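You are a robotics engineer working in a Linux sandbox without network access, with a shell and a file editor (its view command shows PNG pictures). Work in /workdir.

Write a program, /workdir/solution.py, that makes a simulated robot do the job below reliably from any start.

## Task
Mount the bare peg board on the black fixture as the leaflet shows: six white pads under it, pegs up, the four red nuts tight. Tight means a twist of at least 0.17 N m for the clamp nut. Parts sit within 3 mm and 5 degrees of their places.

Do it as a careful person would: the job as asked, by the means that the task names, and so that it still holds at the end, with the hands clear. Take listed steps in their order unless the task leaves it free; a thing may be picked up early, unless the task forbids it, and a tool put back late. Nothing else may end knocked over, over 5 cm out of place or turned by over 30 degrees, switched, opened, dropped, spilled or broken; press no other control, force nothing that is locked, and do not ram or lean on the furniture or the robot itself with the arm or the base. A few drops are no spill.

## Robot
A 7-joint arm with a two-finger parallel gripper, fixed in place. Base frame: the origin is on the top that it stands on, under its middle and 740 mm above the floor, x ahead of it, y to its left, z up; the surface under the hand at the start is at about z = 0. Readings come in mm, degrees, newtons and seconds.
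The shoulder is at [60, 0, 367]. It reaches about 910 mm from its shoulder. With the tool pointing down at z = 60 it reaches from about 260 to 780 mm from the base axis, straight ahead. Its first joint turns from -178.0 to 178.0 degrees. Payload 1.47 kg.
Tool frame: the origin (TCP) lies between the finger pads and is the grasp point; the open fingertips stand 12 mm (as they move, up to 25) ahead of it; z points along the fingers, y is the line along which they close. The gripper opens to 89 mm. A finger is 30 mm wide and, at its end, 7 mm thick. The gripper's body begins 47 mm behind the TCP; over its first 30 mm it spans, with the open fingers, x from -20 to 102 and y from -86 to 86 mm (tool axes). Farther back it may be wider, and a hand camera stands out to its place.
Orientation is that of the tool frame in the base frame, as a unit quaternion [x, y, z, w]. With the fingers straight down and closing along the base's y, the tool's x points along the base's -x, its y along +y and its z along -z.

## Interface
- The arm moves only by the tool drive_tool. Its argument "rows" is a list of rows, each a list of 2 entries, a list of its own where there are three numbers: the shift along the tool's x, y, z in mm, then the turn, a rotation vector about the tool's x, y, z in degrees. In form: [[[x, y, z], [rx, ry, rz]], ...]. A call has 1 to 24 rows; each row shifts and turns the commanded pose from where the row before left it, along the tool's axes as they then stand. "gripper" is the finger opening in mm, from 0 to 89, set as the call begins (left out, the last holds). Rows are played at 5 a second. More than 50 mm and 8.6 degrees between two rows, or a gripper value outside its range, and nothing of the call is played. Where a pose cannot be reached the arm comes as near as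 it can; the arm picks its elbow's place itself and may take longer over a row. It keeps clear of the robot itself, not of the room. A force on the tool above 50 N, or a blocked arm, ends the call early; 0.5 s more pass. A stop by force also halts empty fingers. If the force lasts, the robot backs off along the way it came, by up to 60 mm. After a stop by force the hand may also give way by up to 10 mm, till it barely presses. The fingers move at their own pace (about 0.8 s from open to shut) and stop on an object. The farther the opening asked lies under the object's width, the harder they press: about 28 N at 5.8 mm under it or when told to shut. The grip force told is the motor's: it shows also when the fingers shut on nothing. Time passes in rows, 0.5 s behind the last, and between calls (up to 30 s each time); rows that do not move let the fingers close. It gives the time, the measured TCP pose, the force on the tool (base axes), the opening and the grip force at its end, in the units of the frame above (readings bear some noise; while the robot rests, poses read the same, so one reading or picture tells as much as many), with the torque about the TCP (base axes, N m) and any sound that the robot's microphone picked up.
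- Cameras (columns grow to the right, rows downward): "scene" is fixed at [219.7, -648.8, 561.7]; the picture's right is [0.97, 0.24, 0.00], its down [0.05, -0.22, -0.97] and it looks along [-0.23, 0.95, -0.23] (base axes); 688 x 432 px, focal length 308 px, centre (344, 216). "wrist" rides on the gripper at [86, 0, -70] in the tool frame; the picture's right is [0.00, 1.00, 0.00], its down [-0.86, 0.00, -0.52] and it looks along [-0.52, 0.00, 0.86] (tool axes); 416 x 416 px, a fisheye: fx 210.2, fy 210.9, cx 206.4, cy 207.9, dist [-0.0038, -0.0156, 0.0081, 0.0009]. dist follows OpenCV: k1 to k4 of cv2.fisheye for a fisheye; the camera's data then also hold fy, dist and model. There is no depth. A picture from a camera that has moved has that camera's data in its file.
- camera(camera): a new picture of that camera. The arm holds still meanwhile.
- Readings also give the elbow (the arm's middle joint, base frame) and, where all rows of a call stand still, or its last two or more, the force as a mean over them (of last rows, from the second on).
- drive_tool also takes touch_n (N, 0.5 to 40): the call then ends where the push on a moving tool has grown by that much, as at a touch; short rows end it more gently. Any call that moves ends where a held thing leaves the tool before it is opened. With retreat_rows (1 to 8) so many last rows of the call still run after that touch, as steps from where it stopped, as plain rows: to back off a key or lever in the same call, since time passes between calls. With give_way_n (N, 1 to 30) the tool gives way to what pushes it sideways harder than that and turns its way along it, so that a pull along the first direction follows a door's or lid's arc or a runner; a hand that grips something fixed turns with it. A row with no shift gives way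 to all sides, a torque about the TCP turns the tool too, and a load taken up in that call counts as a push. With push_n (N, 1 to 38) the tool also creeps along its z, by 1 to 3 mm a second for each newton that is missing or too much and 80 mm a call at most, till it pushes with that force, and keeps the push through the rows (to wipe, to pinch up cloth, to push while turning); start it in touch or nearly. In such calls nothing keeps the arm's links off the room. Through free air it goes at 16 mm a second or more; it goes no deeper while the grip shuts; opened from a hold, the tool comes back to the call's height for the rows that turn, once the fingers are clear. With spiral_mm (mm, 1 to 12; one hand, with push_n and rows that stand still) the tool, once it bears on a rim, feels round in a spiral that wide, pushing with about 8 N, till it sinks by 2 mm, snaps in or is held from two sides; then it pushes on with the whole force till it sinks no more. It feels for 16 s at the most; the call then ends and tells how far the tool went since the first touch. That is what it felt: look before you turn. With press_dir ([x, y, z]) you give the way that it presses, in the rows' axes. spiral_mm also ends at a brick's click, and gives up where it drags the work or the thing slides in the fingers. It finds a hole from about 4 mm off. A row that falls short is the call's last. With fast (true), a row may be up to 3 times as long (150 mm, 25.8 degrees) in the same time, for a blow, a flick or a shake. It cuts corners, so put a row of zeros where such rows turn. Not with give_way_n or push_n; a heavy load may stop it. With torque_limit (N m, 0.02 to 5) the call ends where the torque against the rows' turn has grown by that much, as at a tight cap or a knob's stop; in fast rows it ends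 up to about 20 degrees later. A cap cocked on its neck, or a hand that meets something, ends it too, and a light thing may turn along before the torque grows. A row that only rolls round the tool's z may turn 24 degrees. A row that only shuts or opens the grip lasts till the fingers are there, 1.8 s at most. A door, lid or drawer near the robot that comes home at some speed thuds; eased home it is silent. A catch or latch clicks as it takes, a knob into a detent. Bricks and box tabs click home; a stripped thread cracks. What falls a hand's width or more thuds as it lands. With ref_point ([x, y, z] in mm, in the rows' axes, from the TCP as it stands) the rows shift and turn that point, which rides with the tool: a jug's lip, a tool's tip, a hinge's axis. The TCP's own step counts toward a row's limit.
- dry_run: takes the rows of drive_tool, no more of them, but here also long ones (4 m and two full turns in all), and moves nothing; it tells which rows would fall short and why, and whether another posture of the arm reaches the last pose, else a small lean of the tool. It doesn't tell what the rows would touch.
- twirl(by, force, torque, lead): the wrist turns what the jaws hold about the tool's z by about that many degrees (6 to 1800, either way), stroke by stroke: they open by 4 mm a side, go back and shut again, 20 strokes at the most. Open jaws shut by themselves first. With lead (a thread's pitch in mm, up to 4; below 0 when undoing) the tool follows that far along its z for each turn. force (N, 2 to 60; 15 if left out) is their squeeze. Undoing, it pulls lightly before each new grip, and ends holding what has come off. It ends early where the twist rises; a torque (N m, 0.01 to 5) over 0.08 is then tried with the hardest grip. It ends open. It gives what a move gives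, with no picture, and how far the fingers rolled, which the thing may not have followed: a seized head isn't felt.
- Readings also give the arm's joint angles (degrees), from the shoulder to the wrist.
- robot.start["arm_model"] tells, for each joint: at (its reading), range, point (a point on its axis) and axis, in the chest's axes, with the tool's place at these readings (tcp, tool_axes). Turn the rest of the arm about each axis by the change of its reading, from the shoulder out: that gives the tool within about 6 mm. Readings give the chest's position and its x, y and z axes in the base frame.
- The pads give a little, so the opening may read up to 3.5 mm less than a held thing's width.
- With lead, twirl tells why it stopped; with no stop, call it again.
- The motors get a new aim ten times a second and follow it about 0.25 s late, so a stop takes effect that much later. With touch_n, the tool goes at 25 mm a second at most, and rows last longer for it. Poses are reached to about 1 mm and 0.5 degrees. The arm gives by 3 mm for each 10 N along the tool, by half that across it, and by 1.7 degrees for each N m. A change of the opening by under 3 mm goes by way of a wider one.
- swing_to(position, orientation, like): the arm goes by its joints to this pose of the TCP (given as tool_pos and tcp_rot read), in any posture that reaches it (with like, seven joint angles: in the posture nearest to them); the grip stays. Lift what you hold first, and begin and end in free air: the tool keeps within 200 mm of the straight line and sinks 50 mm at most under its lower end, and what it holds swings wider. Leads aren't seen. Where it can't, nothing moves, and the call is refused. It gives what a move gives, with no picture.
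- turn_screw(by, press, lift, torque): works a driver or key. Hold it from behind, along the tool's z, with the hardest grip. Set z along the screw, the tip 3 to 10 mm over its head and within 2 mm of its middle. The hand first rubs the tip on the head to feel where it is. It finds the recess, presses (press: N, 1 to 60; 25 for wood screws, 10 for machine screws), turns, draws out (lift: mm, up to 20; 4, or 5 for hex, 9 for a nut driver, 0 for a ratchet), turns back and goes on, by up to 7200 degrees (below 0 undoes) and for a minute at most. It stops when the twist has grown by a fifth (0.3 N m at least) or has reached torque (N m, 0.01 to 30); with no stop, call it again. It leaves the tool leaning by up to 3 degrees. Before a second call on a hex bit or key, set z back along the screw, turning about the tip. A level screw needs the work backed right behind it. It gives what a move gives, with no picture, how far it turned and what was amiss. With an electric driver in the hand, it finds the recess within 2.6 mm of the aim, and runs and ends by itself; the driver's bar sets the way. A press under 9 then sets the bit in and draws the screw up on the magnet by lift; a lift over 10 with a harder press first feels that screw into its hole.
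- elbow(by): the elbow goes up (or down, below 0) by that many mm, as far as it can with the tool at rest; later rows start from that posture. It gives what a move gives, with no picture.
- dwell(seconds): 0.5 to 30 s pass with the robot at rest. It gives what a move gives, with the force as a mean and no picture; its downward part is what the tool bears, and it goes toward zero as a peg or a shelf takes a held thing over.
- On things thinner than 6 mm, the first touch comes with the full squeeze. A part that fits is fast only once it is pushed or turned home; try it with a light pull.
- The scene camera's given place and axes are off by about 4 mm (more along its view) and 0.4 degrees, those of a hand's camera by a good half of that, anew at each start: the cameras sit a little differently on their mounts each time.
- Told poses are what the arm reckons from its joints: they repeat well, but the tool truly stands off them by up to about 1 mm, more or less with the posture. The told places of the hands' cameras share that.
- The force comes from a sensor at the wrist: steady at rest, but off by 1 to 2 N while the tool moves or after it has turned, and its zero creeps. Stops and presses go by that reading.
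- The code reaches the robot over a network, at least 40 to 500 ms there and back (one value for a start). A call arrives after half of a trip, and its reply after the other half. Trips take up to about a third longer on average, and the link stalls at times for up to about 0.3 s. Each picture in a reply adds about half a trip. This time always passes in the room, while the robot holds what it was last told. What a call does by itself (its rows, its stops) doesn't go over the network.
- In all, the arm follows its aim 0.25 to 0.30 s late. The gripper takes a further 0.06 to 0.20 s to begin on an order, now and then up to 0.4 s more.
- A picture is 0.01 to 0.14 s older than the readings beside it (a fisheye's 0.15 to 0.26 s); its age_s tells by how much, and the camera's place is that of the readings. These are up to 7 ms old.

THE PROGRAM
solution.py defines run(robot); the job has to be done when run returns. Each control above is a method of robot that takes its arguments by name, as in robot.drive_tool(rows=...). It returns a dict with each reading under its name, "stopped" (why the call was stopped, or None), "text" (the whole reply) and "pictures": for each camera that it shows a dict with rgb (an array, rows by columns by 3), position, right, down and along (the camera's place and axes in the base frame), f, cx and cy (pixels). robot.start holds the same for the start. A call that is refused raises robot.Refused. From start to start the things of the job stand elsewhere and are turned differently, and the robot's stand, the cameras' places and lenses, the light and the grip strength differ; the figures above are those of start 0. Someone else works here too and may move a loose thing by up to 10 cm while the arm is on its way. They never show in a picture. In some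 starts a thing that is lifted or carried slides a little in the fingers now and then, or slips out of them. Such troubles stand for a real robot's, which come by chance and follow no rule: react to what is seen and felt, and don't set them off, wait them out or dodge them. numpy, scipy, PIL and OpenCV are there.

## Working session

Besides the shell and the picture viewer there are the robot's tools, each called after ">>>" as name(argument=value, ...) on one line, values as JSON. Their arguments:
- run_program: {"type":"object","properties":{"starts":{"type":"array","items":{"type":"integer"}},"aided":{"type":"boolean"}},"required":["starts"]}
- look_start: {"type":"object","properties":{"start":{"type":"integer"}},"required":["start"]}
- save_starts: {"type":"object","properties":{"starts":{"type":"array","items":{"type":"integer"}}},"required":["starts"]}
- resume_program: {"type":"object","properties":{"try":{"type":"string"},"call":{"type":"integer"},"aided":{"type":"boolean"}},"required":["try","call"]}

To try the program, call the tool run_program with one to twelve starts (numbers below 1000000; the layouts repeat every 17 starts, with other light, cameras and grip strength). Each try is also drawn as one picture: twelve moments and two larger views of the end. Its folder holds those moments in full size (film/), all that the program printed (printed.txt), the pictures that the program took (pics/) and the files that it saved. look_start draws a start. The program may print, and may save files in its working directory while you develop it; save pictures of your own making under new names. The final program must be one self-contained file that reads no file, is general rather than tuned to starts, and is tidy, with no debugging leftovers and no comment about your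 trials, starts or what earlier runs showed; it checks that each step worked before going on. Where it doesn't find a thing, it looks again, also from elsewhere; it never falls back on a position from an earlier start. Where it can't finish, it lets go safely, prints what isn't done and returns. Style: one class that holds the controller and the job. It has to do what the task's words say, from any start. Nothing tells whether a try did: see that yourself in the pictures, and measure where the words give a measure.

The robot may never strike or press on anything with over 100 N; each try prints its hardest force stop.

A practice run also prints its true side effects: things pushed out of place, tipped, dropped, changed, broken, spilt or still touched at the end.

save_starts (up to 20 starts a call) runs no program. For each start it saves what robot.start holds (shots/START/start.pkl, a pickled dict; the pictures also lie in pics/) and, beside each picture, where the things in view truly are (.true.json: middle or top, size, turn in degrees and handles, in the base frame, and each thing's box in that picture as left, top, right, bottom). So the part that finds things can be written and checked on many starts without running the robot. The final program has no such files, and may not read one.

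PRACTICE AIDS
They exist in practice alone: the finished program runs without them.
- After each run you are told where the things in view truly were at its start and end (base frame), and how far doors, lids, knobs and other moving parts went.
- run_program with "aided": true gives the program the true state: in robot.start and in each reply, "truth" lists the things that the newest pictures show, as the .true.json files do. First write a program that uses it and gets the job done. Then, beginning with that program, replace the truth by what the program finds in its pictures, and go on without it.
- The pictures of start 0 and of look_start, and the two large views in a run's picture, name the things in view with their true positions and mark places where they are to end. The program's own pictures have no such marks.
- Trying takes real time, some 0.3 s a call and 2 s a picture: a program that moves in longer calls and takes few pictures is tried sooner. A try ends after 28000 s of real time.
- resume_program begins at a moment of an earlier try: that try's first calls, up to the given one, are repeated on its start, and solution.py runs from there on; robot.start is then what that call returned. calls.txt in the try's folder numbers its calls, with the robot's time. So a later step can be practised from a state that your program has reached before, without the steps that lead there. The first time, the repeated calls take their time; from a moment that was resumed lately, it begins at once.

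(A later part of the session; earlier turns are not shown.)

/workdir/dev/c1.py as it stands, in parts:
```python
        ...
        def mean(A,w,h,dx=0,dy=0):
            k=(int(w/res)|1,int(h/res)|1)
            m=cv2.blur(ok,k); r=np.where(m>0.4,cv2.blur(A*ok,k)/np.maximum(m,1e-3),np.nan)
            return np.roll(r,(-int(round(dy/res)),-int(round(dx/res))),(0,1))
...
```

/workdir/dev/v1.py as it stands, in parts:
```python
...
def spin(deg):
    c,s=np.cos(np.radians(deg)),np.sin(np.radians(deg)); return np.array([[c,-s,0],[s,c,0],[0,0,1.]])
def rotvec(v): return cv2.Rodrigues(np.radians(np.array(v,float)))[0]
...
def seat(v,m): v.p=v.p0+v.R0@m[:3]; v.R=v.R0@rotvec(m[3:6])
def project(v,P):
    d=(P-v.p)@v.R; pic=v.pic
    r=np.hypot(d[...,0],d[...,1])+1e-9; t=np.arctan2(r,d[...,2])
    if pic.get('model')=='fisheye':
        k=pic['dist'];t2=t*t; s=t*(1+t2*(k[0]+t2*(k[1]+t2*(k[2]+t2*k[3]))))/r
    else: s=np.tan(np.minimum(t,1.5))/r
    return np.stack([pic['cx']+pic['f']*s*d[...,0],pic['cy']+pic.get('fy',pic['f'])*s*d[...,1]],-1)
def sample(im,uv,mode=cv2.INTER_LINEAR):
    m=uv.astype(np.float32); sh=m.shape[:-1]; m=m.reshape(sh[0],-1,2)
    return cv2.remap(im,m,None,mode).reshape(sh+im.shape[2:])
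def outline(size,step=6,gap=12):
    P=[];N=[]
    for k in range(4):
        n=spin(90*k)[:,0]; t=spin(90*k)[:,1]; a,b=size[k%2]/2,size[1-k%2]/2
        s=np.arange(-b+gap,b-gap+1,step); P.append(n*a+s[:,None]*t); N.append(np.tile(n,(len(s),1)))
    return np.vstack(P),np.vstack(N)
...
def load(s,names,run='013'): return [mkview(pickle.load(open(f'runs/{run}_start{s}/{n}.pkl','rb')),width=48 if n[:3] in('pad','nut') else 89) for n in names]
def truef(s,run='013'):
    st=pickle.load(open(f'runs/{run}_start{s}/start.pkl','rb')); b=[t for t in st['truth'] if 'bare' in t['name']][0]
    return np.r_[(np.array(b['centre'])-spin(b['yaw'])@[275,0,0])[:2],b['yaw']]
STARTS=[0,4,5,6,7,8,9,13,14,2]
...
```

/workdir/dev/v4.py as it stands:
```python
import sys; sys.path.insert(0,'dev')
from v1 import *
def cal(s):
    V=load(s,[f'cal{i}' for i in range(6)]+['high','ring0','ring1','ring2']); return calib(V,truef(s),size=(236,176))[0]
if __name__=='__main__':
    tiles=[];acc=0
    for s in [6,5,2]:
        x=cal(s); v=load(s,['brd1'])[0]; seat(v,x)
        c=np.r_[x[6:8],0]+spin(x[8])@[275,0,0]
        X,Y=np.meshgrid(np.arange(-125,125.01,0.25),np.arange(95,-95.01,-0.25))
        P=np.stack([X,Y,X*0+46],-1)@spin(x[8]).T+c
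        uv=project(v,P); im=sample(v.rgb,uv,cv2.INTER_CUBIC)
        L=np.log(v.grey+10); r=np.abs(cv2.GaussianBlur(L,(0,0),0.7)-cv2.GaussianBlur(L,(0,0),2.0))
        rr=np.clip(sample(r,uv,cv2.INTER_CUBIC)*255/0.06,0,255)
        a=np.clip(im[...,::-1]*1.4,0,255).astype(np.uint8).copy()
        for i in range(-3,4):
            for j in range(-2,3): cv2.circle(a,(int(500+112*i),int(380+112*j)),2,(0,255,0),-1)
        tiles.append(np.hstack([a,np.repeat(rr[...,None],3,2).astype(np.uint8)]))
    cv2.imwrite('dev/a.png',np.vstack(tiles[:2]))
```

View /workdir/dev/a.png

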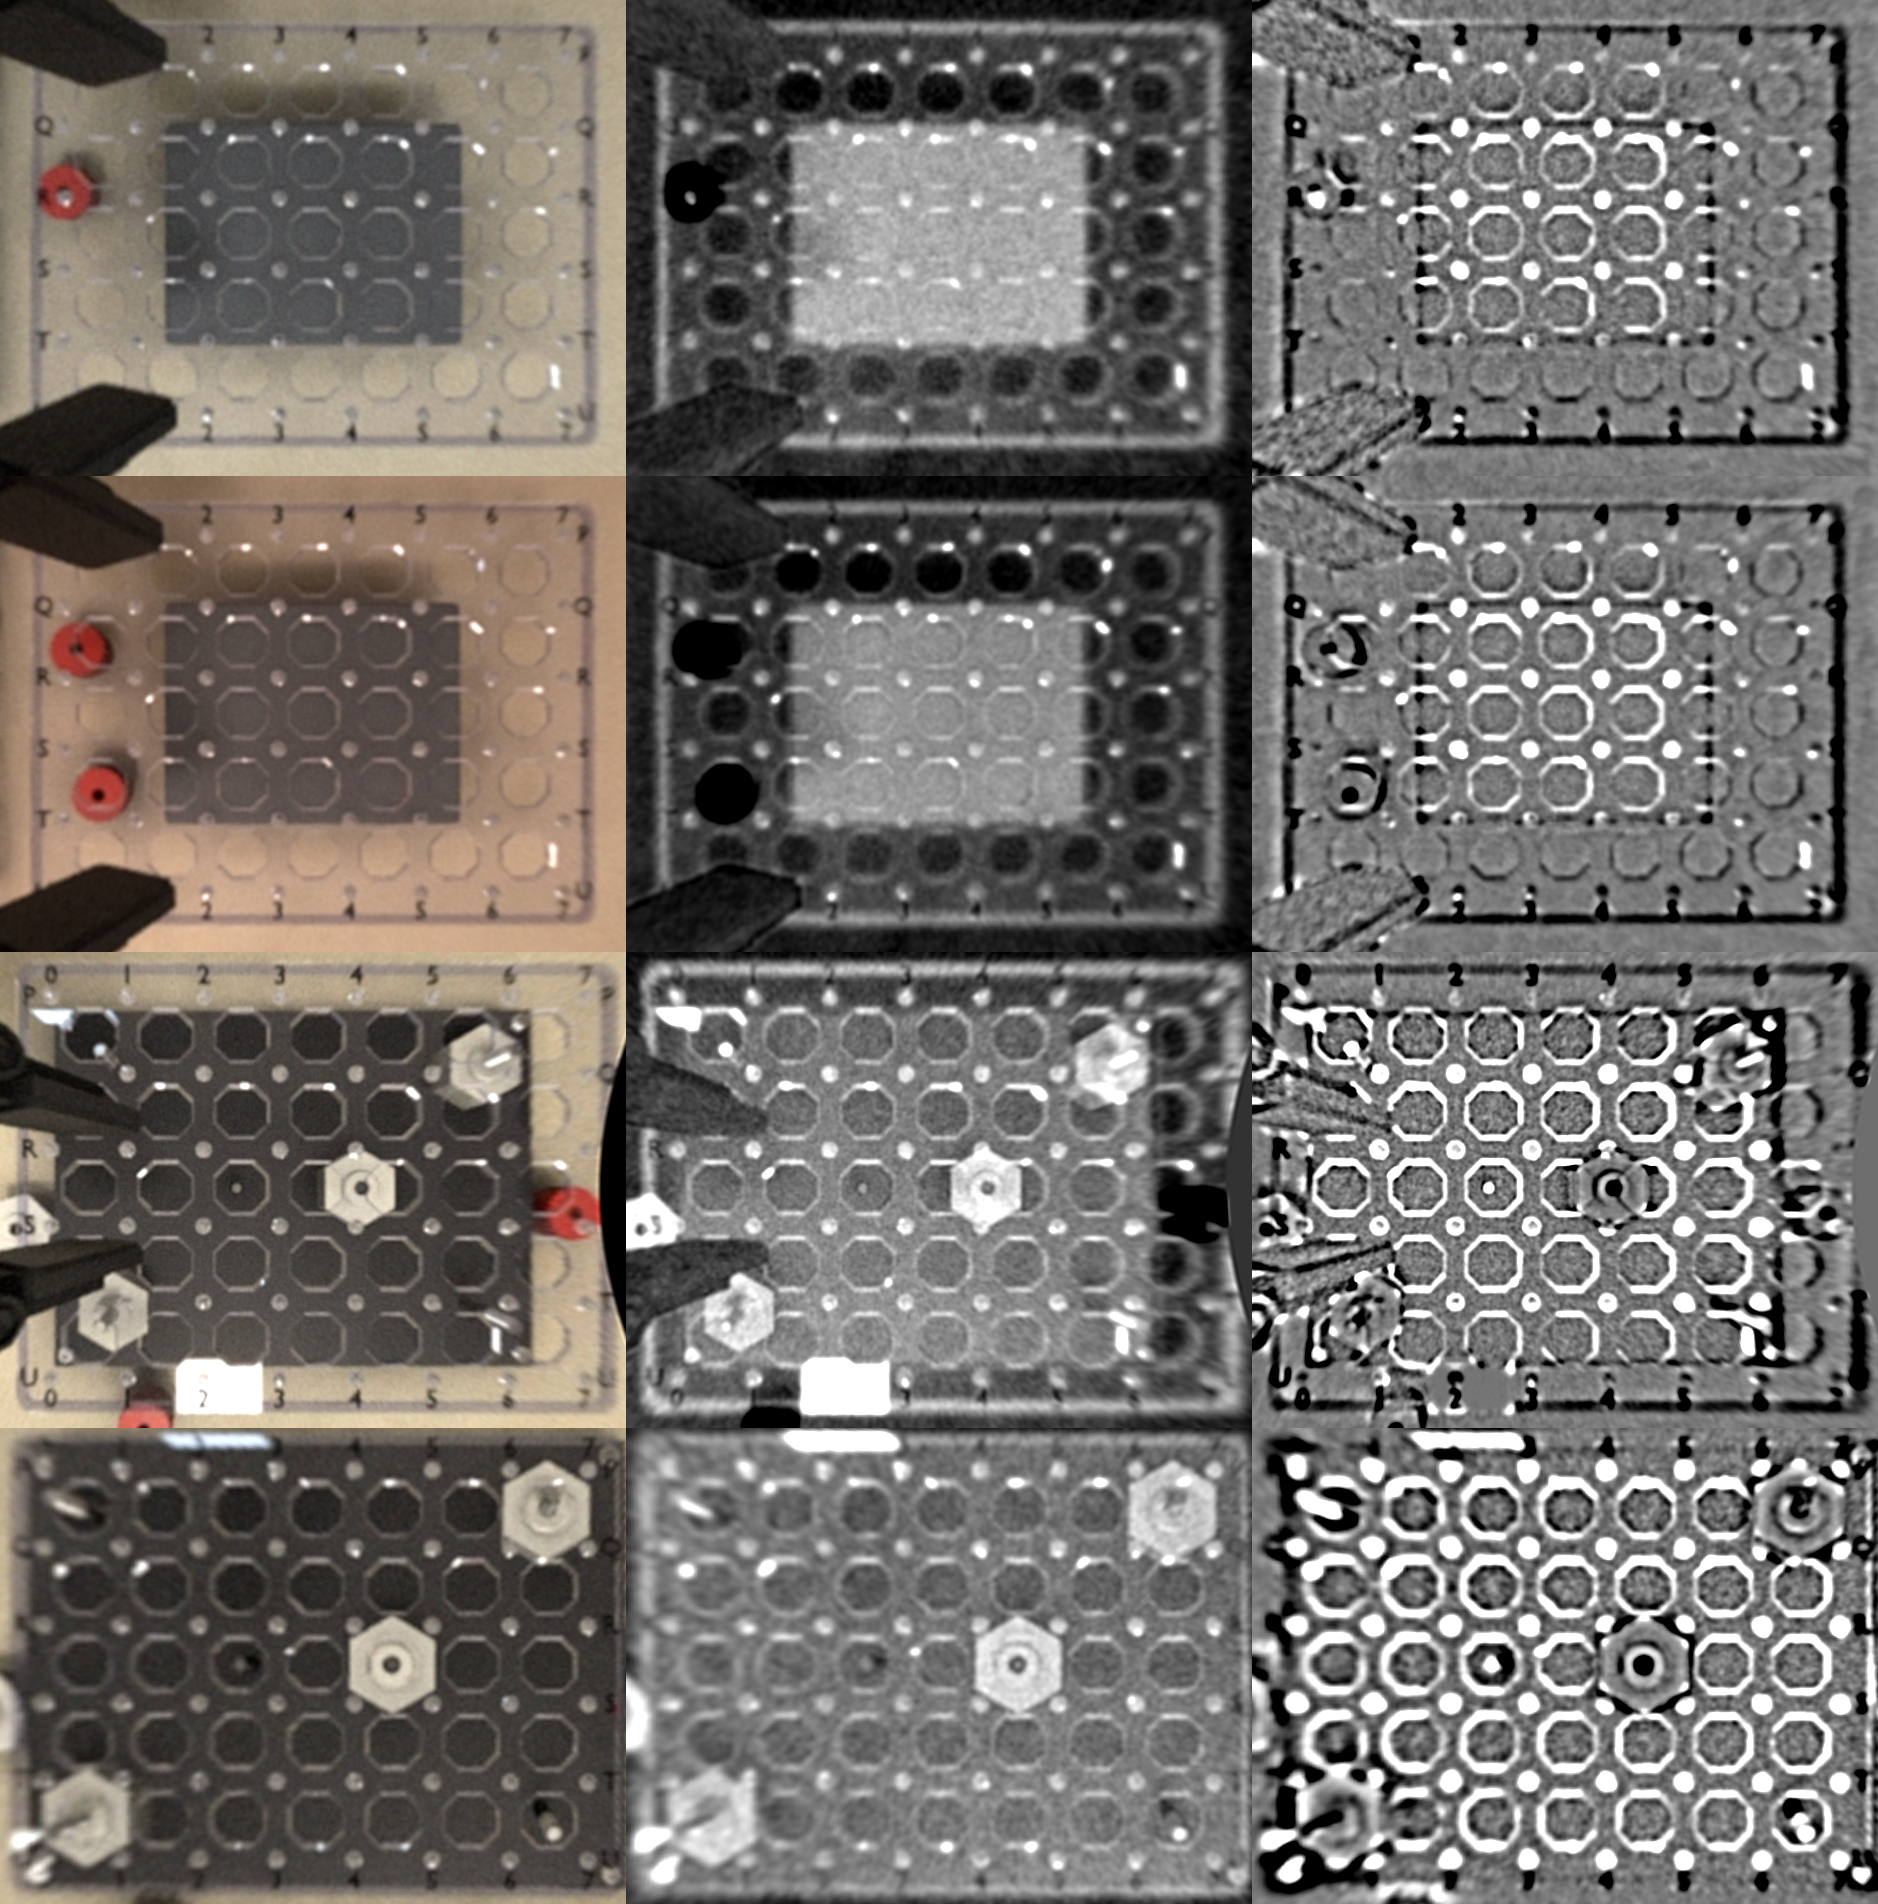

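```bash
cd /workdir && cat > dev/v6.py <<'E'
import sys; sys.path.insert(0,'dev')
from v4 import *
from scipy.optimize import minimize
def tint_of(v):
    L=np.log(cv2.GaussianBlur(v.rgb,(0,0),0.8)+4)
    c1=L[...,2]-L[...,:2].mean(2); c2=L[...,0]-L[...,1]
    m=(v.ok>0)&(v.grey>np.percentile(v.grey[v.ok>0],45))
    return np.median(c1[m]),np.median(c2[m])
def feats(v,tint):
    S=cv2.GaussianBlur(v.rgb,(0,0),0.7); L=np.log(S+4)
    v.pale=L[...,2]-L[...,:2].mean(2)-tint[0]; v.red=L[...,0]-L[...,1]-tint[1]
    v.table=((np.abs(v.pale)<0.055)&(np.abs(v.red)<0.06)&(v.ok>0)).astype(np.float32)
    v.level=np.median(v.grey[v.table>0])
    def high(im,k,scale):
        q=np.clip(im*scale+60,0,255).astype(np.uint8); base=(cv2.medianBlur(q,k).astype(np.float32)-59.5)/scale
        return im-base,base
    e,_=high(((S[...,2]+4)-np.exp(tint[0])*(S[...,:2].mean(2)+4))/v.level,17,600)
    l,base=high(S.mean(2)/v.level,11,120)
    v.clear=((np.clip(e/0.035,-1,1)+np.clip(l/0.06,-1,1)*(base<0.65))*v.ok).astype(np.float32)
def board_points():
    holes=np.array([[x,y,0] for x in range(-84,85,28) for y in range(-56,57,28)],float)
    ring=np.vstack([np.array([[10,t,0] for t in(-2.6,0,2.6)])@spin(45*k).T for k in range(8)])
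    pegs=np.array([[x,y,2.5] for x in range(-98,99,28) for y in range(-70,71,28)],float)
    dot=np.array([[1,0,0],[0,1,0],[-1,0,0],[0,-1,0.]])
    rim=outline((221,165),2,6)[0]+[0,0,-1]
    return np.vstack([(holes[:,None]+ring).reshape(-1,3),(pegs[:,None]+dot).reshape(-1,3),rim])
BP=board_points()
def top(v,im,c,R,half,res):
    X,Y=np.meshgrid(np.arange(-half[0],half[0]+.01,res),np.arange(-half[1],half[1]+.01,res))
    P=c+X[...,None]*R[:,0]+Y[...,None]*R[:,1]
    return sample(im,project(v,P)),P
def coarse(views,c,yaws,reach):
    res=1.5; T=np.zeros((121,161),np.float32)
    np.add.at(T,(np.round(BP[:,1]/res+60).astype(int),np.round(BP[:,0]/res+80).astype(int)),1/len(BP)); T=cv2.GaussianBlur(T,(0,0),0.8)
    best=[]
    for yaw in yaws:
        S=0
        for v in views:
            im,P=top(v,v.clear,c,spin(yaw),(120+reach,90+reach),res); S=S+im/len(views)
        M=cv2.matchTemplate(S,T,cv2.TM_CCORR); i,j=np.unravel_index(M.argmax(),M.shape)
        M2=M.copy(); M2[max(0,i-8):i+9,max(0,j-8):j+9]=-1
        best.append((M[i,j],P[i+60,j+80],yaw,M2.max()))
    return max(best,key=lambda b:b[0])
def fine(views,c,R,free):
    scale=np.array([1,1,2,1,1,0.6]); x=np.zeros(len(free))
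    def pose(x):
        d=np.zeros(6); d[free]=x; d*=scale; return c+d[:3],rotvec(d[3:])@R
    for blur in(2.0,0.7):
        ims=[cv2.GaussianBlur(v.clear,(0,0),blur) for v in views]
        def cost(x):
            p,Q=pose(x); P=BP@Q.T+p
            return -np.mean([sample(im,project(v,P)[None],cv2.INTER_CUBIC).mean() for v,im in zip(views,ims)])
        s=minimize(cost,x,method='Nelder-Mead',options=dict(initial_simplex=x+np.vstack([x*0,np.eye(len(x))*blur]),xatol=0.03,fatol=1e-4,maxfev=600)); x=s.x
    return (*pose(x),-s.fun)
if __name__=='__main__':
    np.set_printoptions(precision=2,suppress=True,linewidth=200)
    for s in STARTS:
        x=cal(s); tint=tint_of(load(s,['cal0'])[0]); V=load(s,['high','brd0','brd1'])
        for v in V: seat(v,x); feats(v,tint)
        c=np.r_[x[6:8],0]+spin(x[8])@[275,0,46.25]
        for name,vs in(('high',V[:1]),('0',V[1:2]),('1',V[2:]),('01',V[1:])):
            t=time.time(); sc,p,yaw,sc2=coarse(vs,c+[10,-7,0],np.arange(-90,90,3)+x[8]+1,90)
            p3,R3,s3=fine(vs,p,spin(yaw),[0,1,5]); p6,R6,s6=fine(vs,p3,R3,list(range(6)))
            F=spin(x[8]); rv=lambda R:Rotation.from_matrix(F.T@R).as_rotvec(degrees=True)
            print(s,name,f'{sc:.2f}/{sc2:.2f}',(p-c)@F,round(yaw-x[8]),'|',((p3-c)@F)[:2],rv(R3)[2:],f'{s3:.2f} |',(p6-c)@F,rv(R6),f'{s6:.2f}',round(time.time()-t,1))
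E
python3 dev/v6.py
```

```text
0 high 0.26/0.20 [0.86 0.33 0.  ] 1 | [-0.05 -0.5 ] [-0.1] 0.31 | [ 0.15 -0.51 -1.01] [ 0.47  0.81 -0.07] 0.31 0.5
0 0 0.48/0.39 [-0.64  0.3   0.  ] 1 | [-0.2  -0.15] [-0.08] 0.69 | [-0.17 -0.16  0.33] [ 0.01  0.28 -0.07] 0.69 0.4
0 1 0.48/0.39 [ 0.89 -1.17  0.  ] 1 | [ 0.35 -0.59] [-0.06] 0.75 | [ 0.33 -0.58  1.07] [-0.14  0.35 -0.06] 0.76 0.4
0 01 0.46/0.38 [ 0.89 -1.17  0.  ] 1 | [ 0.13 -0.42] [-0.04] 0.71 | [ 0.08 -0.4   0.82] [-0.12  0.28 -0.06] 0.72 0.6
4 high 0.31/0.25 [-0.29 -0.65  0.  ] 1 | [-0.43 -0.2 ] [-0.1] 0.37 | [ 0.19 -0.29 -1.79] [0.54 0.61 0.01] 0.38 0.4
4 0 0.52/0.42 [ 1.21 -0.62  0.  ] 1 | [ 0.44 -1.03] [-0.03] 0.74 | [ 0.48 -1.08  0.61] [ 0.01  0.36 -0.03] 0.75 0.4
4 1 0.49/0.41 [ 1.24 -2.12  0.  ] 1 | [ 0.59 -1.3 ] [-0.02] 0.78 | [ 0.53 -1.3   1.11] [-0.01  0.33 -0.02] 0.80 0.4
4 01 0.50/0.40 [ 1.21 -0.62  0.  ] 1 | [ 0.54 -1.21] [-0.04] 0.76 | [ 0.5  -1.23  0.91] [ 0.01  0.36 -0.02] 0.77 0.6
5 high 0.18/0.13 [0.91 0.4  0.  ] 1 | [-0.76  0.19] [0.05] 0.21 | [-0.11  0.1  -1.53] [0.32 0.48 0.07] 0.22 0.4
5 0 0.47/0.37 [0.88 1.9  0.  ] 1 | [0.78 1.44] [-0.11] 0.65 | [0.7  1.45 1.55] [-0.28  0.38 -0.09] 0.66 0.4
5 1 0.47/0.37 [0.88 1.9  0.  ] 1 | [0.61 1.49] [-0.08] 0.68 | [0.5  1.55 2.3 ] [-0.24  0.49 -0.07] 0.73 0.4
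5 01 0.47/0.37 [0.88 1.9  0.  ] 1 | [0.67 1.48] [-0.1] 0.66 | [0.57 1.5  2.08] [-0.22  0.48 -0.09] 0.69 0.6
6 high 0.33/0.25 [0.05 0.39 0.  ] 1 | [-0.13  0.15] [-0.01] 0.38 | [-0.3   0.17  0.11] [0.45 0.55 0.08] 0.38 0.4
6 0 0.50/0.41 [1.55 0.42 0.  ] 1 | [ 0.61 -0.02] [-0.04] 0.71 | [ 0.42 -0.03  1.9 ] [-0.09  0.02 -0.02] 0.73 0.4
6 1 0.46/0.38 [1.55 0.42 0.  ] 1 | [ 0.75 -0.07] [-0.03] 0.72 | [ 0.52 -0.11  2.49] [-0.33  0.09 -0.03] 0.79 0.4
6 01 0.48/0.39 [1.55 0.42 0.  ] 1 | [ 0.69 -0.03] [-0.03] 0.71 | [ 0.5  -0.06  2.32] [-0.29  0.11 -0.02] 0.76 0.6
7 high 0.28/0.20 [0.87 0.34 0.  ] 1 | [ 0.13 -0.04] [0.02] 0.31 | [ 0.21 -0.12 -0.46] [0.4  0.25 0.03] 0.31 0.4
7 0 0.48/0.38 [0.87 0.34 0.  ] 1 | [0.33 0.  ] [-0.1] 0.67 | [ 0.24 -0.    0.33] [-0.08 -0.03 -0.1 ] 0.67 0.4
7 1 0.48/0.40 [0.87 0.34 0.  ] 1 | [0.01 0.18] [-0.09] 0.74 | [-0.06  0.15  0.98] [ 0.01  0.1  -0.03] 0.75 0.4
7 01 0.48/0.39 [0.87 0.34 0.  ] 1 | [0.15 0.11] [-0.11] 0.70 | [0.05 0.1  0.75] [-0.04  0.02 -0.07] 0.71 0.6
8 high 0.18/0.14 [0.88 0.35 0.  ] 1 | [-0.35 -0.01] [-0.01] 0.21 | [-0.56 -0.03 -0.39] [1.26 1.06 0.08] 0.22 0.4
8 0 0.48/0.37 [0.88 0.35 0.  ] 1 | [ 0.31 -0.12] [-0.08] 0.67 | [ 0.21 -0.19  1.24] [-0.15  0.23 -0.06] 0.67 0.4
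8 1 0.49/0.38 [0.88 0.35 0.  ] 1 | [ 0.69 -0.04] [-0.04] 0.71 | [ 0.54 -0.09  1.8 ] [ 0.02  0.24 -0.04] 0.74 0.4
8 01 0.49/0.38 [0.88 0.35 0.  ] 1 | [ 0.5  -0.09] [-0.07] 0.68 | [ 0.42 -0.12  1.55] [-0.09  0.27 -0.04] 0.70 0.6
9 high 0.26/0.21 [ 0.9  -1.16  0.  ] 1 | [ 0.08 -0.74] [-0.24] 0.30 | [-0.18 -0.7  -0.39] [ 1.11  1.26 -0.11] 0.31 0.3
9 0 0.51/0.40 [ 0.9  -1.16  0.  ] 1 | [ 0.38 -0.45] [-0.05] 0.70 | [ 0.28 -0.48  1.25] [ 0.04  0.3  -0.06] 0.71 0.3
9 1 0.49/0.40 [0.87 0.34 0.  ] 1 | [ 0.25 -0.23] [-0.07] 0.74 | [ 0.11 -0.24  1.82] [-0.    0.28 -0.03] 0.77 0.4
9 01 0.49/0.40 [0.87 0.34 0.  ] 1 | [ 0.32 -0.31] [-0.07] 0.72 | [ 0.19 -0.35  1.6 ] [ 0.01  0.31 -0.04] 0.74 0.6
13 high 0.12/0.08 [1.09 0.08 0.  ] 1 | [-0.02 -0.19] [0.1] 0.12 | [-2.72  0.09  1.81] [-0.83  1.62 -0.17] 0.12 0.4
13 0 0.41/0.36 [1.09 0.08 0.  ] 1 | [0.79 0.16] [0.2] 0.51 | [-0.64 -0.33  1.63] [0.68 0.12 0.25] 0.53 0.4
13 1 0.53/0.44 [1.09 0.08 0.  ] 1 | [0.84 0.15] [0.2] 0.66 | [ 0.04 -0.06  1.17] [ 0.38 -0.23  0.21] 0.67 0.3
13 01 0.47/0.40 [1.09 0.08 0.  ] 1 | [0.78 0.16] [0.21] 0.59 | [-0.16 -0.15  1.28] [ 0.53 -0.08  0.23] 0.60 0.6
14 high 0.31/0.26 [0.05 0.42 0.  ] 1 | [-0.32 -0.13] [-0.09] 0.35 | [-0.03 -0.17 -1.01] [ 0.38  0.7  -0.15] 0.35 0.4
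14 0 0.54/0.44 [0.05 0.42 0.  ] 1 | [0.5 0.5] [0.04] 0.73 | [0.42 0.5  1.18] [-0.32  0.27  0.03] 0.74 0.3
14 1 0.52/0.44 [1.55 0.45 0.  ] 1 | [0.69 0.32] [-0.06] 0.78 | [0.58 0.3  1.39] [-0.13  0.14 -0.05] 0.81 0.3
14 01 0.52/0.44 [0.05 0.42 0.  ] 1 | [0.62 0.37] [-0.02] 0.76 | [0.5  0.38 1.34] [-0.2   0.15 -0.01] 0.77 0.5
2 high 0.21/0.15 [0.88 0.36 0.  ] 1 | [-0.14  0.12] [-0.] 0.24 | [-0.04  0.03 -1.02] [0.66 0.96 0.03] 0.24 0.3
2 0 0.49/0.40 [0.88 0.36 0.  ] 1 | [-0.02  0.25] [-0.] 0.67 | [-0.07  0.23  1.16] [ 0.07  0.28 -0.01] 0.67 0.3
2 1 0.47/0.39 [0.88 0.36 0.  ] 1 | [0.06 0.24] [-0.08] 0.70 | [-0.06  0.23  1.63] [ 0.05  0.13 -0.07] 0.73 0.4
2 01 0.48/0.39 [0.88 0.36 0.  ] 1 | [0.02 0.24] [-0.05] 0.69 | [-0.05  0.23  1.44] [ 0.01  0.16 -0.04] 0.70 0.6
```

```bash
cd /workdir && cat > dev/v7.py <<'E'
import sys,glob,os; sys.path.insert(0,'dev')
from v6 import *
def kern(r0,r1,res):
    n=int(r1/res)+1; g=np.arange(-n,n+1)*res; r=np.hypot(*np.meshgrid(g,g))
    k=np.clip((r1-r)/res+0.5,0,1)*(np.clip((r-r0)/res+0.5,0,1) if r0 else 1); return (k/k.sum()).astype(np.float32)
def mean(im,r0,r1,res): return cv2.filter2D(im,-1,kern(r0,r1,res),borderType=cv2.BORDER_CONSTANT)
I3=np.eye(3)
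def hole(v,c,R,reach):
    im,P=top(v,v.rgb[...,0].copy(),c,R,(reach+8,)*2,0.25)
    ring=mean(im,4.8,7,0.25); sc=(ring-mean(im,0,2.8,0.25))/(ring+5)
    sc[np.linalg.norm(P-c,axis=-1)>reach]=-1
    i=np.unravel_index(sc.argmax(),sc.shape); return P[i],sc[i]
def hexscore(v,c):
    a=np.radians(np.arange(360.)); n=np.stack([np.cos(a),np.sin(a),0*a],-1); t=np.cross([0,0,1],n)
    step=max(1.0,0.8*np.linalg.norm(v.p-c)/v.pic['f'])
    P=c+n[:,None,None]*(15.5+step*np.array([-1,1]))[None,:,None,None]+t[:,None,None]*np.linspace(-7,7,9)[None,None,:,None]
    uv=project(v,P); L=np.log(sample(v.grey,uv,cv2.INTER_CUBIC)+8); C=sample(v.pale,uv)
    d=np.abs((L[:,0]-L[:,1]).mean(1))+3*(C[:,0]-C[:,1]).mean(1)
    return (d*np.exp(6j*a)).mean()
def spot(v,kind):
    h=dict(pad=14,nut=16)[kind]; half=min(420,1.7*v.p[2]); c=np.r_[v.p[:2],h/2]
    if kind=='pad': f=(v.pale>0.055)&(v.pale<0.19)&(np.abs(v.red+0.03)<0.08)&(v.grey>0.25*v.level)
    else: f=v.red>0.45
    im,P=top(v,np.dstack([f*v.ok,v.table,v.ok]).astype(np.float32),c,I3,(half,half),2)
    F,T,OK=cv2.split(im); r=dict(pad=13,nut=11)[kind]
    inner=mean(F,0,r,2); ok=mean(OK,r+14,r+20,2)+1e-3; same=mean(F,r+14,r+20,2)/ok; tab=mean(T,r+14,r+20,2)/ok
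    sc=mean(F,0,r+5,2)-0.5*same; out=[]
    for i,j in zip(*np.nonzero((sc>=cv2.dilate(sc,np.ones((11,11))))&(inner>0.7)&(same<0.42)&(tab>0.3))):
        if any(np.linalg.norm(P[i,j,:2]-o.blob[:2])<20 for o in out): continue
        p,con=hole(v,np.r_[P[i,j,:2],h],I3,8)
        out.append(Record(kind=kind,blob=P[i,j],p=p,con=con,inner=inner[i,j],same=same[i,j],tab=tab[i,j],hex=hexscore(v,p-[0,0,2.5]) if kind=='pad' else 0))
    return out
if __name__=='__main__':
    np.set_printoptions(precision=2,suppress=True,linewidth=200)
    rec=[]
    for s in STARTS:
        x=cal(s); tint=tint_of(load(s,['cal0'])[0]); off=x[6:8]-truef(s)[:2]
        for f in sorted(glob.glob(f'runs/013_start{s}/*.pkl')):
            n=os.path.basename(f)[:-4]
            if n in('start','scene'): continue
            v=load(s,[n])[0]; seat(v,x); feats(v,tint)
            for kind in('pad','nut'):
                T=[t for t in v.truth if t['name'].endswith(kind)]; D=spot(v,kind); used=set()
                for d in D:
                    e=[np.linalg.norm(d.p[:2]-off-t['centre'][:2]) for t in T]; k=int(np.argmin(e)) if e else -1
                    rng=np.linalg.norm(v.p-d.p); ang=np.degrees(np.arccos((v.p[2]-d.p[2])/rng))
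                    if k<0 or e[k]>14: print('FALSE',s,n,kind,d.p,f'con {d.con:.2f} in {d.inner:.2f} same {d.same:.2f} tab {d.tab:.2f} rng {rng:.0f} ang {ang:.0f}'); continue
                    used.add(k); u=(d.p-v.p)[:2]; u/=np.linalg.norm(u); er=d.p[:2]-off-T[k]['centre'][:2]
                    rec.append((kind=='pad',rng,ang,er@u,er@[-u[1],u[0]],d.con,(np.degrees(np.angle(d.hex))/6-T[k]['yaw']+30)%60-30,abs(d.hex),d.same,d.tab,n[:3] in('pad','nut'),s))
                for k,t in enumerate(T):
                    c=np.array(t['centre']); rng=np.linalg.norm(v.p-c); ang=np.degrees(np.arccos((v.p[2]-7)/rng))
                    if k not in used and ang<50 and sample(v.ok,project(v,c+np.array([[[20,0,0],[-20,0,0],[0,20,0],[0,-20,0]]]))).min()>0.9 and n[:3]!='brd': print('miss',s,n,kind,c,round(rng),round(ang))
    rec=np.array(rec); np.save('dev/rec.npy',rec)
    for pad in(1,0):
        for r0,r1 in((0,190),(190,300),(300,400),(400,700)):
            for a0,a1 in((0,25),(25,42),(42,70)):
                m=rec[(rec[:,0]==pad)&(rec[:,1]>r0)&(rec[:,1]<=r1)&(rec[:,2]>a0)&(rec[:,2]<=a1)]
                if len(m): print('pad' if pad else 'nut',r0,a0,len(m),'along',m[:,3].mean().round(2),m[:,3].std().round(2),'side',m[:,4].std().round(2),'con',np.percentile(m[:,5],[0,5,50]),'yaw',np.percentile(abs(m[:,6]),[50,90,100]) if pad else '','hex',np.percentile(m[:,7],[5,50])*100 if pad else '')
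E
python3 dev/v7.py > dev/out.txt; grep -c FALSE dev/out.txt; grep -c miss dev/out.txt; grep FALSE dev/out.txt | sort -k9 | head -70; grep miss dev/out.txt | head -50; tail -24 dev/out.txt
```

```text
430
2
FALSE 4 pad1 pad [ 443.14 -353.     14.  ] con 0.00 in 0.73 same 0.09 tab 0.90 rng 173 ang 47
FALSE 4 brd0 pad [ 637.62 -804.74   14.  ] con 0.00 in 0.75 same 0.13 tab 0.87 rng 493 ang 60
FALSE 5 cal2 pad [ 319.91 -124.06   14.  ] con 0.00 in 0.80 same 0.14 tab 0.86 rng 495 ang 58
FALSE 13 brd1 pad [ 516.15 -153.74   14.  ] con 0.00 in 0.99 same 0.40 tab 0.53 rng 350 ang 41
FALSE 4 cal2 pad [ 440.72 -447.17   14.  ] con 0.01 in 0.79 same 0.36 tab 0.46 rng 327 ang 38
FALSE 4 brd1 pad [ 297.46 -876.5    14.  ] con 0.01 in 0.86 same 0.38 tab 0.35 rng 288 ang 50
FALSE 4 ring1 pad [  27.34 -101.44   14.  ] con 0.01 in 0.93 same 0.21 tab 0.53 rng 337 ang 38
FALSE 13 cal2 pad [ 549.23 -124.44   14.  ] con 0.01 in 1.00 same 0.41 tab 0.45 rng 320 ang 36
FALSE 6 high pad [ 716.29 -502.11   14.  ] con 0.02 in 0.73 same 0.21 tab 0.78 rng 585 ang 44
FALSE 7 ring1 pad [ 485.39 -292.61   14.  ] con 0.02 in 0.74 same 0.37 tab 0.63 rng 472 ang 55
FALSE 6 high pad [ 678.79 -548.86   14.  ] con 0.02 in 0.76 same 0.14 tab 0.86 rng 604 ang 46
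FALSE 6 brd0 pad [ 807.21 -452.33   14.  ] con 0.02 in 0.77 same 0.42 tab 0.58 rng 345 ang 43
FALSE 7 ring1 pad [ 474.14 -253.86   14.  ] con 0.02 in 0.78 same 0.40 tab 0.59 rng 440 ang 52
FALSE 7 ring2 pad [ 689.57 -237.9    14.  ] con 0.02 in 0.81 same 0.33 tab 0.67 rng 414 ang 49
FALSE 7 ring2 pad [ 729.57 -181.4    14.  ] con 0.03 in 0.73 same 0.30 tab 0.70 rng 381 ang 44
FALSE 4 high pad [ 38.75 -86.47  14.  ] con 0.03 in 0.76 same 0.16 tab 0.67 rng 614 ang 48
FALSE 7 ring2 pad [ 638.82 -314.9    14.  ] con 0.03 in 0.76 same 0.35 tab 0.65 rng 471 ang 55
FALSE 13 brd1 pad [ 108.9  -326.99   14.  ] con 0.03 in 0.77 same 0.35 tab 0.65 rng 468 ang 55
FALSE 13 cal2 pad [ 74.73 -54.94  14.  ] con 0.03 in 0.88 same 0.32 tab 0.38 rng 425 ang 53
FALSE 7 ring0 pad [  5.63 104.27  14.  ] con 0.03 in 0.89 same 0.00 tab 0.41 rng 472 ang 55
FALSE 6 ring0 pad [  3.41 -73.64  14.  ] con 0.03 in 0.92 same 0.37 tab 0.52 rng 460 ang 54
FALSE 13 cal0 pad [ 77.56 -22.26  14.  ] con 0.03 in 0.96 same 0.36 tab 0.54 rng 430 ang 51
FALSE 4 ring1 pad [ 166.34 -352.44   14.  ] con 0.04 in 0.71 same 0.28 tab 0.31 rng 282 ang 19
FALSE 2 high pad [ 86.   -16.28  14.  ] con 0.04 in 0.77 same 0.10 tab 0.90 rng 666 ang 51
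FALSE 6 brd1 pad [ 827.88 -453.81   14.  ] con 0.04 in 0.78 same 0.26 tab 0.73 rng 308 ang 52
FALSE 6 ring1 pad [ 374.72 -132.56   14.  ] con 0.04 in 0.78 same 0.28 tab 0.32 rng 278 ang 15
FALSE 14 cal2 pad [  97.91 -299.48   14.  ] con 0.04 in 1.00 same 0.20 tab 0.80 rng 524 ang 60
FALSE 6 ring0 pad [   2.41 -105.39   14.  ] con 0.05 in 0.90 same 0.30 tab 0.64 rng 469 ang 55
FALSE 13 brd1 pad [  83.15 -312.24   14.  ] con 0.05 in 0.96 same 0.18 tab 0.81 rng 471 ang 56
FALSE 13 cal0 pad [ 417.31 -381.76   14.  ] con 0.06 in 0.71 same 0.12 tab 0.46 rng 468 ang 55
FALSE 13 cal0 pad [ 412.56 -361.26   14.  ] con 0.06 in 0.75 same 0.17 tab 0.43 rng 452 ang 54
FALSE 4 brd1 pad [ 456.46 -638.25   14.  ] con 0.06 in 0.81 same 0.17 tab 0.83 rng 288 ang 50
FALSE 9 high pad [ 84.45 -15.07  14.  ] con 0.06 in 0.85 same 0.09 tab 0.91 rng 668 ang 51
FALSE 4 pad2 pad [ 314.98 -513.57   14.  ] con 0.06 in 0.93 same 0.38 tab 0.54 rng 132 ang 27
FALSE 4 ring0 pad [ 513.12 -243.17   14.  ] con 0.06 in 0.95 same 0.29 tab 0.55 rng 364 ang 43
FALSE 2 pad1 pad [ 380.81 -120.77   14.  ] con 0.07 in 0.73 same 0.23 tab 0.77 rng 237 ang 60
FALSE 4 brd1 pad [ 509.96 -633.25   14.  ] con 0.07 in 0.83 same 0.25 tab 0.75 rng 331 ang 56
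FALSE 4 brd1 pad [ 473.96 -636.75   14.  ] con 0.07 in 0.84 same 0.33 tab 0.67 rng 302 ang 52
FALSE 13 cal2 pad [  45.23 -256.94   14.  ] con 0.07 in 0.99 same 0.10 tab 0.89 rng 515 ang 60
FALSE 5 high pad [ 79.66 -36.04  14.  ] con 0.08 in 0.78 same 0.16 tab 0.77 rng 679 ang 52
FALSE 13 brd0 pad [ 398.77 -304.68   14.  ] con 0.10 in 0.70 same 0.08 tab 0.44 rng 415 ang 50
FALSE 13 cal5 pad [ 500.56 -154.61   14.  ] con 0.10 in 0.89 same 0.34 tab 0.51 rng 252 ang 45
FALSE 8 ring1 pad [ 31.83 -58.84  14.  ] con 0.11 in 0.71 same 0.29 tab 0.38 rng 446 ang 53
FALSE 13 ring2 pad [ 83.45 -23.86  14.  ] con 0.11 in 0.99 same 0.23 tab 0.58 rng 395 ang 47
FALSE 13 brd1 pad [ 144.15 -364.74   14.  ] con 0.12 in 0.88 same 0.31 tab 0.57 rng 479 ang 56
FALSE 13 brd0 pad [ 130.02 -364.68   14.  ] con 0.12 in 0.89 same 0.33 tab 0.52 rng 503 ang 58
FALSE 14 cal1 pad [ 647.91 -330.46   14.  ] con 0.13 in 0.73 same 0.25 tab 0.45 rng 347 ang 56
FALSE 0 nut1 pad [ 482.94 -187.08   14.  ] con 0.13 in 0.89 same 0.34 tab 0.66 rng 242 ang 61
FALSE 4 high pad [ 206.25 -758.72   14.  ] con 0.14 in 0.76 same 0.38 tab 0.51 rng 505 ang 35
FALSE 8 ring1 pad [ 90.33 -36.59  14.  ] con 0.14 in 0.77 same 0.07 tab 0.75 rng 400 ang 48
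FALSE 5 ring1 pad [ 87.72 -13.44  14.  ] con 0.15 in 0.86 same 0.16 tab 0.76 rng 392 ang 47
FALSE 4 brd1 pad [ 460.96 -874.25   14.  ] con 0.16 in 1.00 same 0.27 tab 0.40 rng 358 ang 59
FALSE 14 high pad [ 628.47 -265.85   14.  ] con 0.17 in 0.92 same 0.37 tab 0.48 rng 458 ang 23
FALSE 6 ring0 pad [  4.41 -41.64  14.  ] con 0.17 in 0.96 same 0.36 tab 0.46 rng 452 ang 53
FALSE 14 brd1 pad [ 969.1  -257.36   14.  ] con 0.17 in 1.00 same 0.36 tab 0.33 rng 355 ang 57
FALSE 4 high pad [ 198.75 -632.97   14.  ] con 0.17 in 1.00 same 0.40 tab 0.53 rng 448 ang 22
FALSE 6 brd1 pad [ 948.88 -291.81   14.  ] con 0.18 in 1.00 same 0.24 tab 0.43 rng 361 ang 58
FALSE 14 high pad [ 670.97 -223.35   14.  ] con 0.19 in 0.92 same 0.41 tab 0.44 rng 453 ang 21
FALSE 4 brd0 pad [ 457.62 -865.74   14.  ] con 0.19 in 1.00 same 0.42 tab 0.32 rng 392 ang 51
FALSE 14 brd1 pad [ 684.1  -209.36   14.  ] con 0.20 in 0.97 same 0.41 tab 0.47 rng 201 ang 16
FALSE 14 cal0 pad [ 512.09 -212.63   14.  ] con 0.20 in 1.00 same 0.41 tab 0.54 rng 303 ang 25
FALSE 4 high pad [ 274.25 -759.72   14.  ] con 0.21 in 0.76 same 0.35 tab 0.54 rng 502 ang 34
FALSE 14 brd0 pad [ 684.06 -214.13   14.  ] con 0.21 in 0.95 same 0.40 tab 0.45 rng 257 ang 11
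FALSE 13 cal2 pad [ 170.48 -173.44   14.  ] con 0.22 in 0.78 same 0.35 tab 0.38 rng 392 ang 49
FALSE 14 brd0 pad [ 618.31 -275.88   14.  ] con 0.22 in 0.78 same 0.41 tab 0.51 rng 257 ang 11
FALSE 14 high pad [ 763.47 -310.35   14.  ] con 0.23 in 0.70 same 0.34 tab 0.53 rng 512 ang 34
FALSE 13 high pad [ 212.08 -133.04   14.  ] con 0.23 in 0.92 same 0.37 tab 0.61 rng 515 ang 36
FALSE 13 brd0 pad [ 213.52 -136.43   14.  ] con 0.23 in 0.96 same 0.42 tab 0.44 rng 327 ang 36
FALSE 13 cal3 pad [ 236.42 -140.45   14.  ] con 0.24 in 0.82 same 0.32 tab 0.39 rng 293 ang 50
FALSE 4 cal0 pad [ 214.96 -629.17   14.  ] con 0.24 in 1.00 same 0.23 tab 0.77 rng 344 ang 40
miss 7 cal1 pad [467. 358.   7.] 249 37
miss 7 nut0 nut [708. 202.   8.] 154 32
FALSE 2 ring2 pad [639.85 262.77  14.  ] con 0.24 in 1.00 same 0.31 tab 0.67 rng 336 ang 37
pad 0 0 7 along 0.2 0.73 side 0.46 con [0.68 0.69 0.77] yaw [0.42 0.87 0.93] hex [ 7.66 10.97]
pad 0 25 39 along 0.79 1.16 side 0.74 con [0.59 0.61 0.7 ] yaw [nan nan nan] hex [nan nan]
pad 0 42 14 along 1.4 0.47 side 0.63 con [0.46 0.47 0.6 ] yaw [0.24 0.78 1.9 ] hex [2.6  4.41]
pad 190 0 52 along 0.24 0.61 side 0.63 con [0.41 0.46 0.59] yaw [0.48 1.06 2.14] hex [2.17 4.33]
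pad 190 25 69 along 0.79 1.12 side 0.85 con [0.37 0.43 0.58] yaw [nan nan nan] hex [nan nan]
pad 190 42 57 along 1.54 0.83 side 0.66 con [0.38 0.4  0.57] yaw [nan nan nan] hex [nan nan]
pad 300 0 2 along 0.42 0.21 side 0.74 con [0.62 0.62 0.63] yaw [0.45 0.72 0.78] hex [4.71 4.72]
pad 300 25 126 along 0.86 1.08 side 0.69 con [0.31 0.35 0.55] yaw [nan nan nan] hex [nan nan]
pad 300 42 57 along 1.09 1.01 side 0.78 con [0.26 0.31 0.47] yaw [nan nan nan] hex [nan nan]
pad 400 0 11 along 0.28 0.55 side 0.6 con [0.25 0.25 0.43] yaw [0.66 1.   1.  ] hex [1.42 2.26]
pad 400 25 39 along 0.75 0.54 side 0.8 con [0.13 0.16 0.31] yaw [0.79 1.85 3.49] hex [0.81 1.69]
pad 400 42 26 along 1.38 0.76 side 0.68 con [0.16 0.17 0.36] yaw [1.15 2.59 3.95] hex [0.85 2.01]
nut 0 0 6 along 0.69 1.36 side 2.9 con [0.13 0.24 0.64] yaw  hex 
nut 0 25 29 along 0.55 0.48 side 0.67 con [0.52 0.55 0.69] yaw  hex 
nut 0 42 4 along 0.74 0.36 side 0.07 con [0.52 0.53 0.6 ] yaw  hex 
nut 190 0 40 along 0.21 0.53 side 0.49 con [0.32 0.36 0.5 ] yaw  hex 
nut 190 25 64 along 0.78 1.39 side 0.58 con [0.33 0.39 0.51] yaw  hex 
nut 190 42 33 along 1.06 0.8 side 0.88 con [0.28 0.4  0.49] yaw  hex 
nut 300 25 88 along 0.44 0.66 side 0.58 con [0.24 0.27 0.45] yaw  hex 
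nut 300 42 21 along 0.62 0.96 side 1.07 con [0.14 0.18 0.27] yaw  hex 
nut 400 0 22 along 0.15 0.5 side 0.61 con [0.17 0.18 0.27] yaw  hex 
nut 400 25 13 along 0.11 0.62 side 0.49 con [0.12 0.17 0.31] yaw  hex 
nut 400 42 11 along 0.8 0.76 side 0.83 con [0.13 0.15 0.31] yaw  hex /workdir/dev/v7.py:17: RuntimeWarning: invalid value encountered in log
  uv=project(v,P); L=np.log(sample(v.grey,uv,cv2.INTER_CUBIC)+8); C=sample(v.pale,uv)
/workdir/dev/v7.py:51: RuntimeWarning: invalid value encountered in arccos
  c=np.array(t['centre']); rng=np.linalg.norm(v.p-c); ang=np.degrees(np.arccos((v.p[2]-7)/rng))
```

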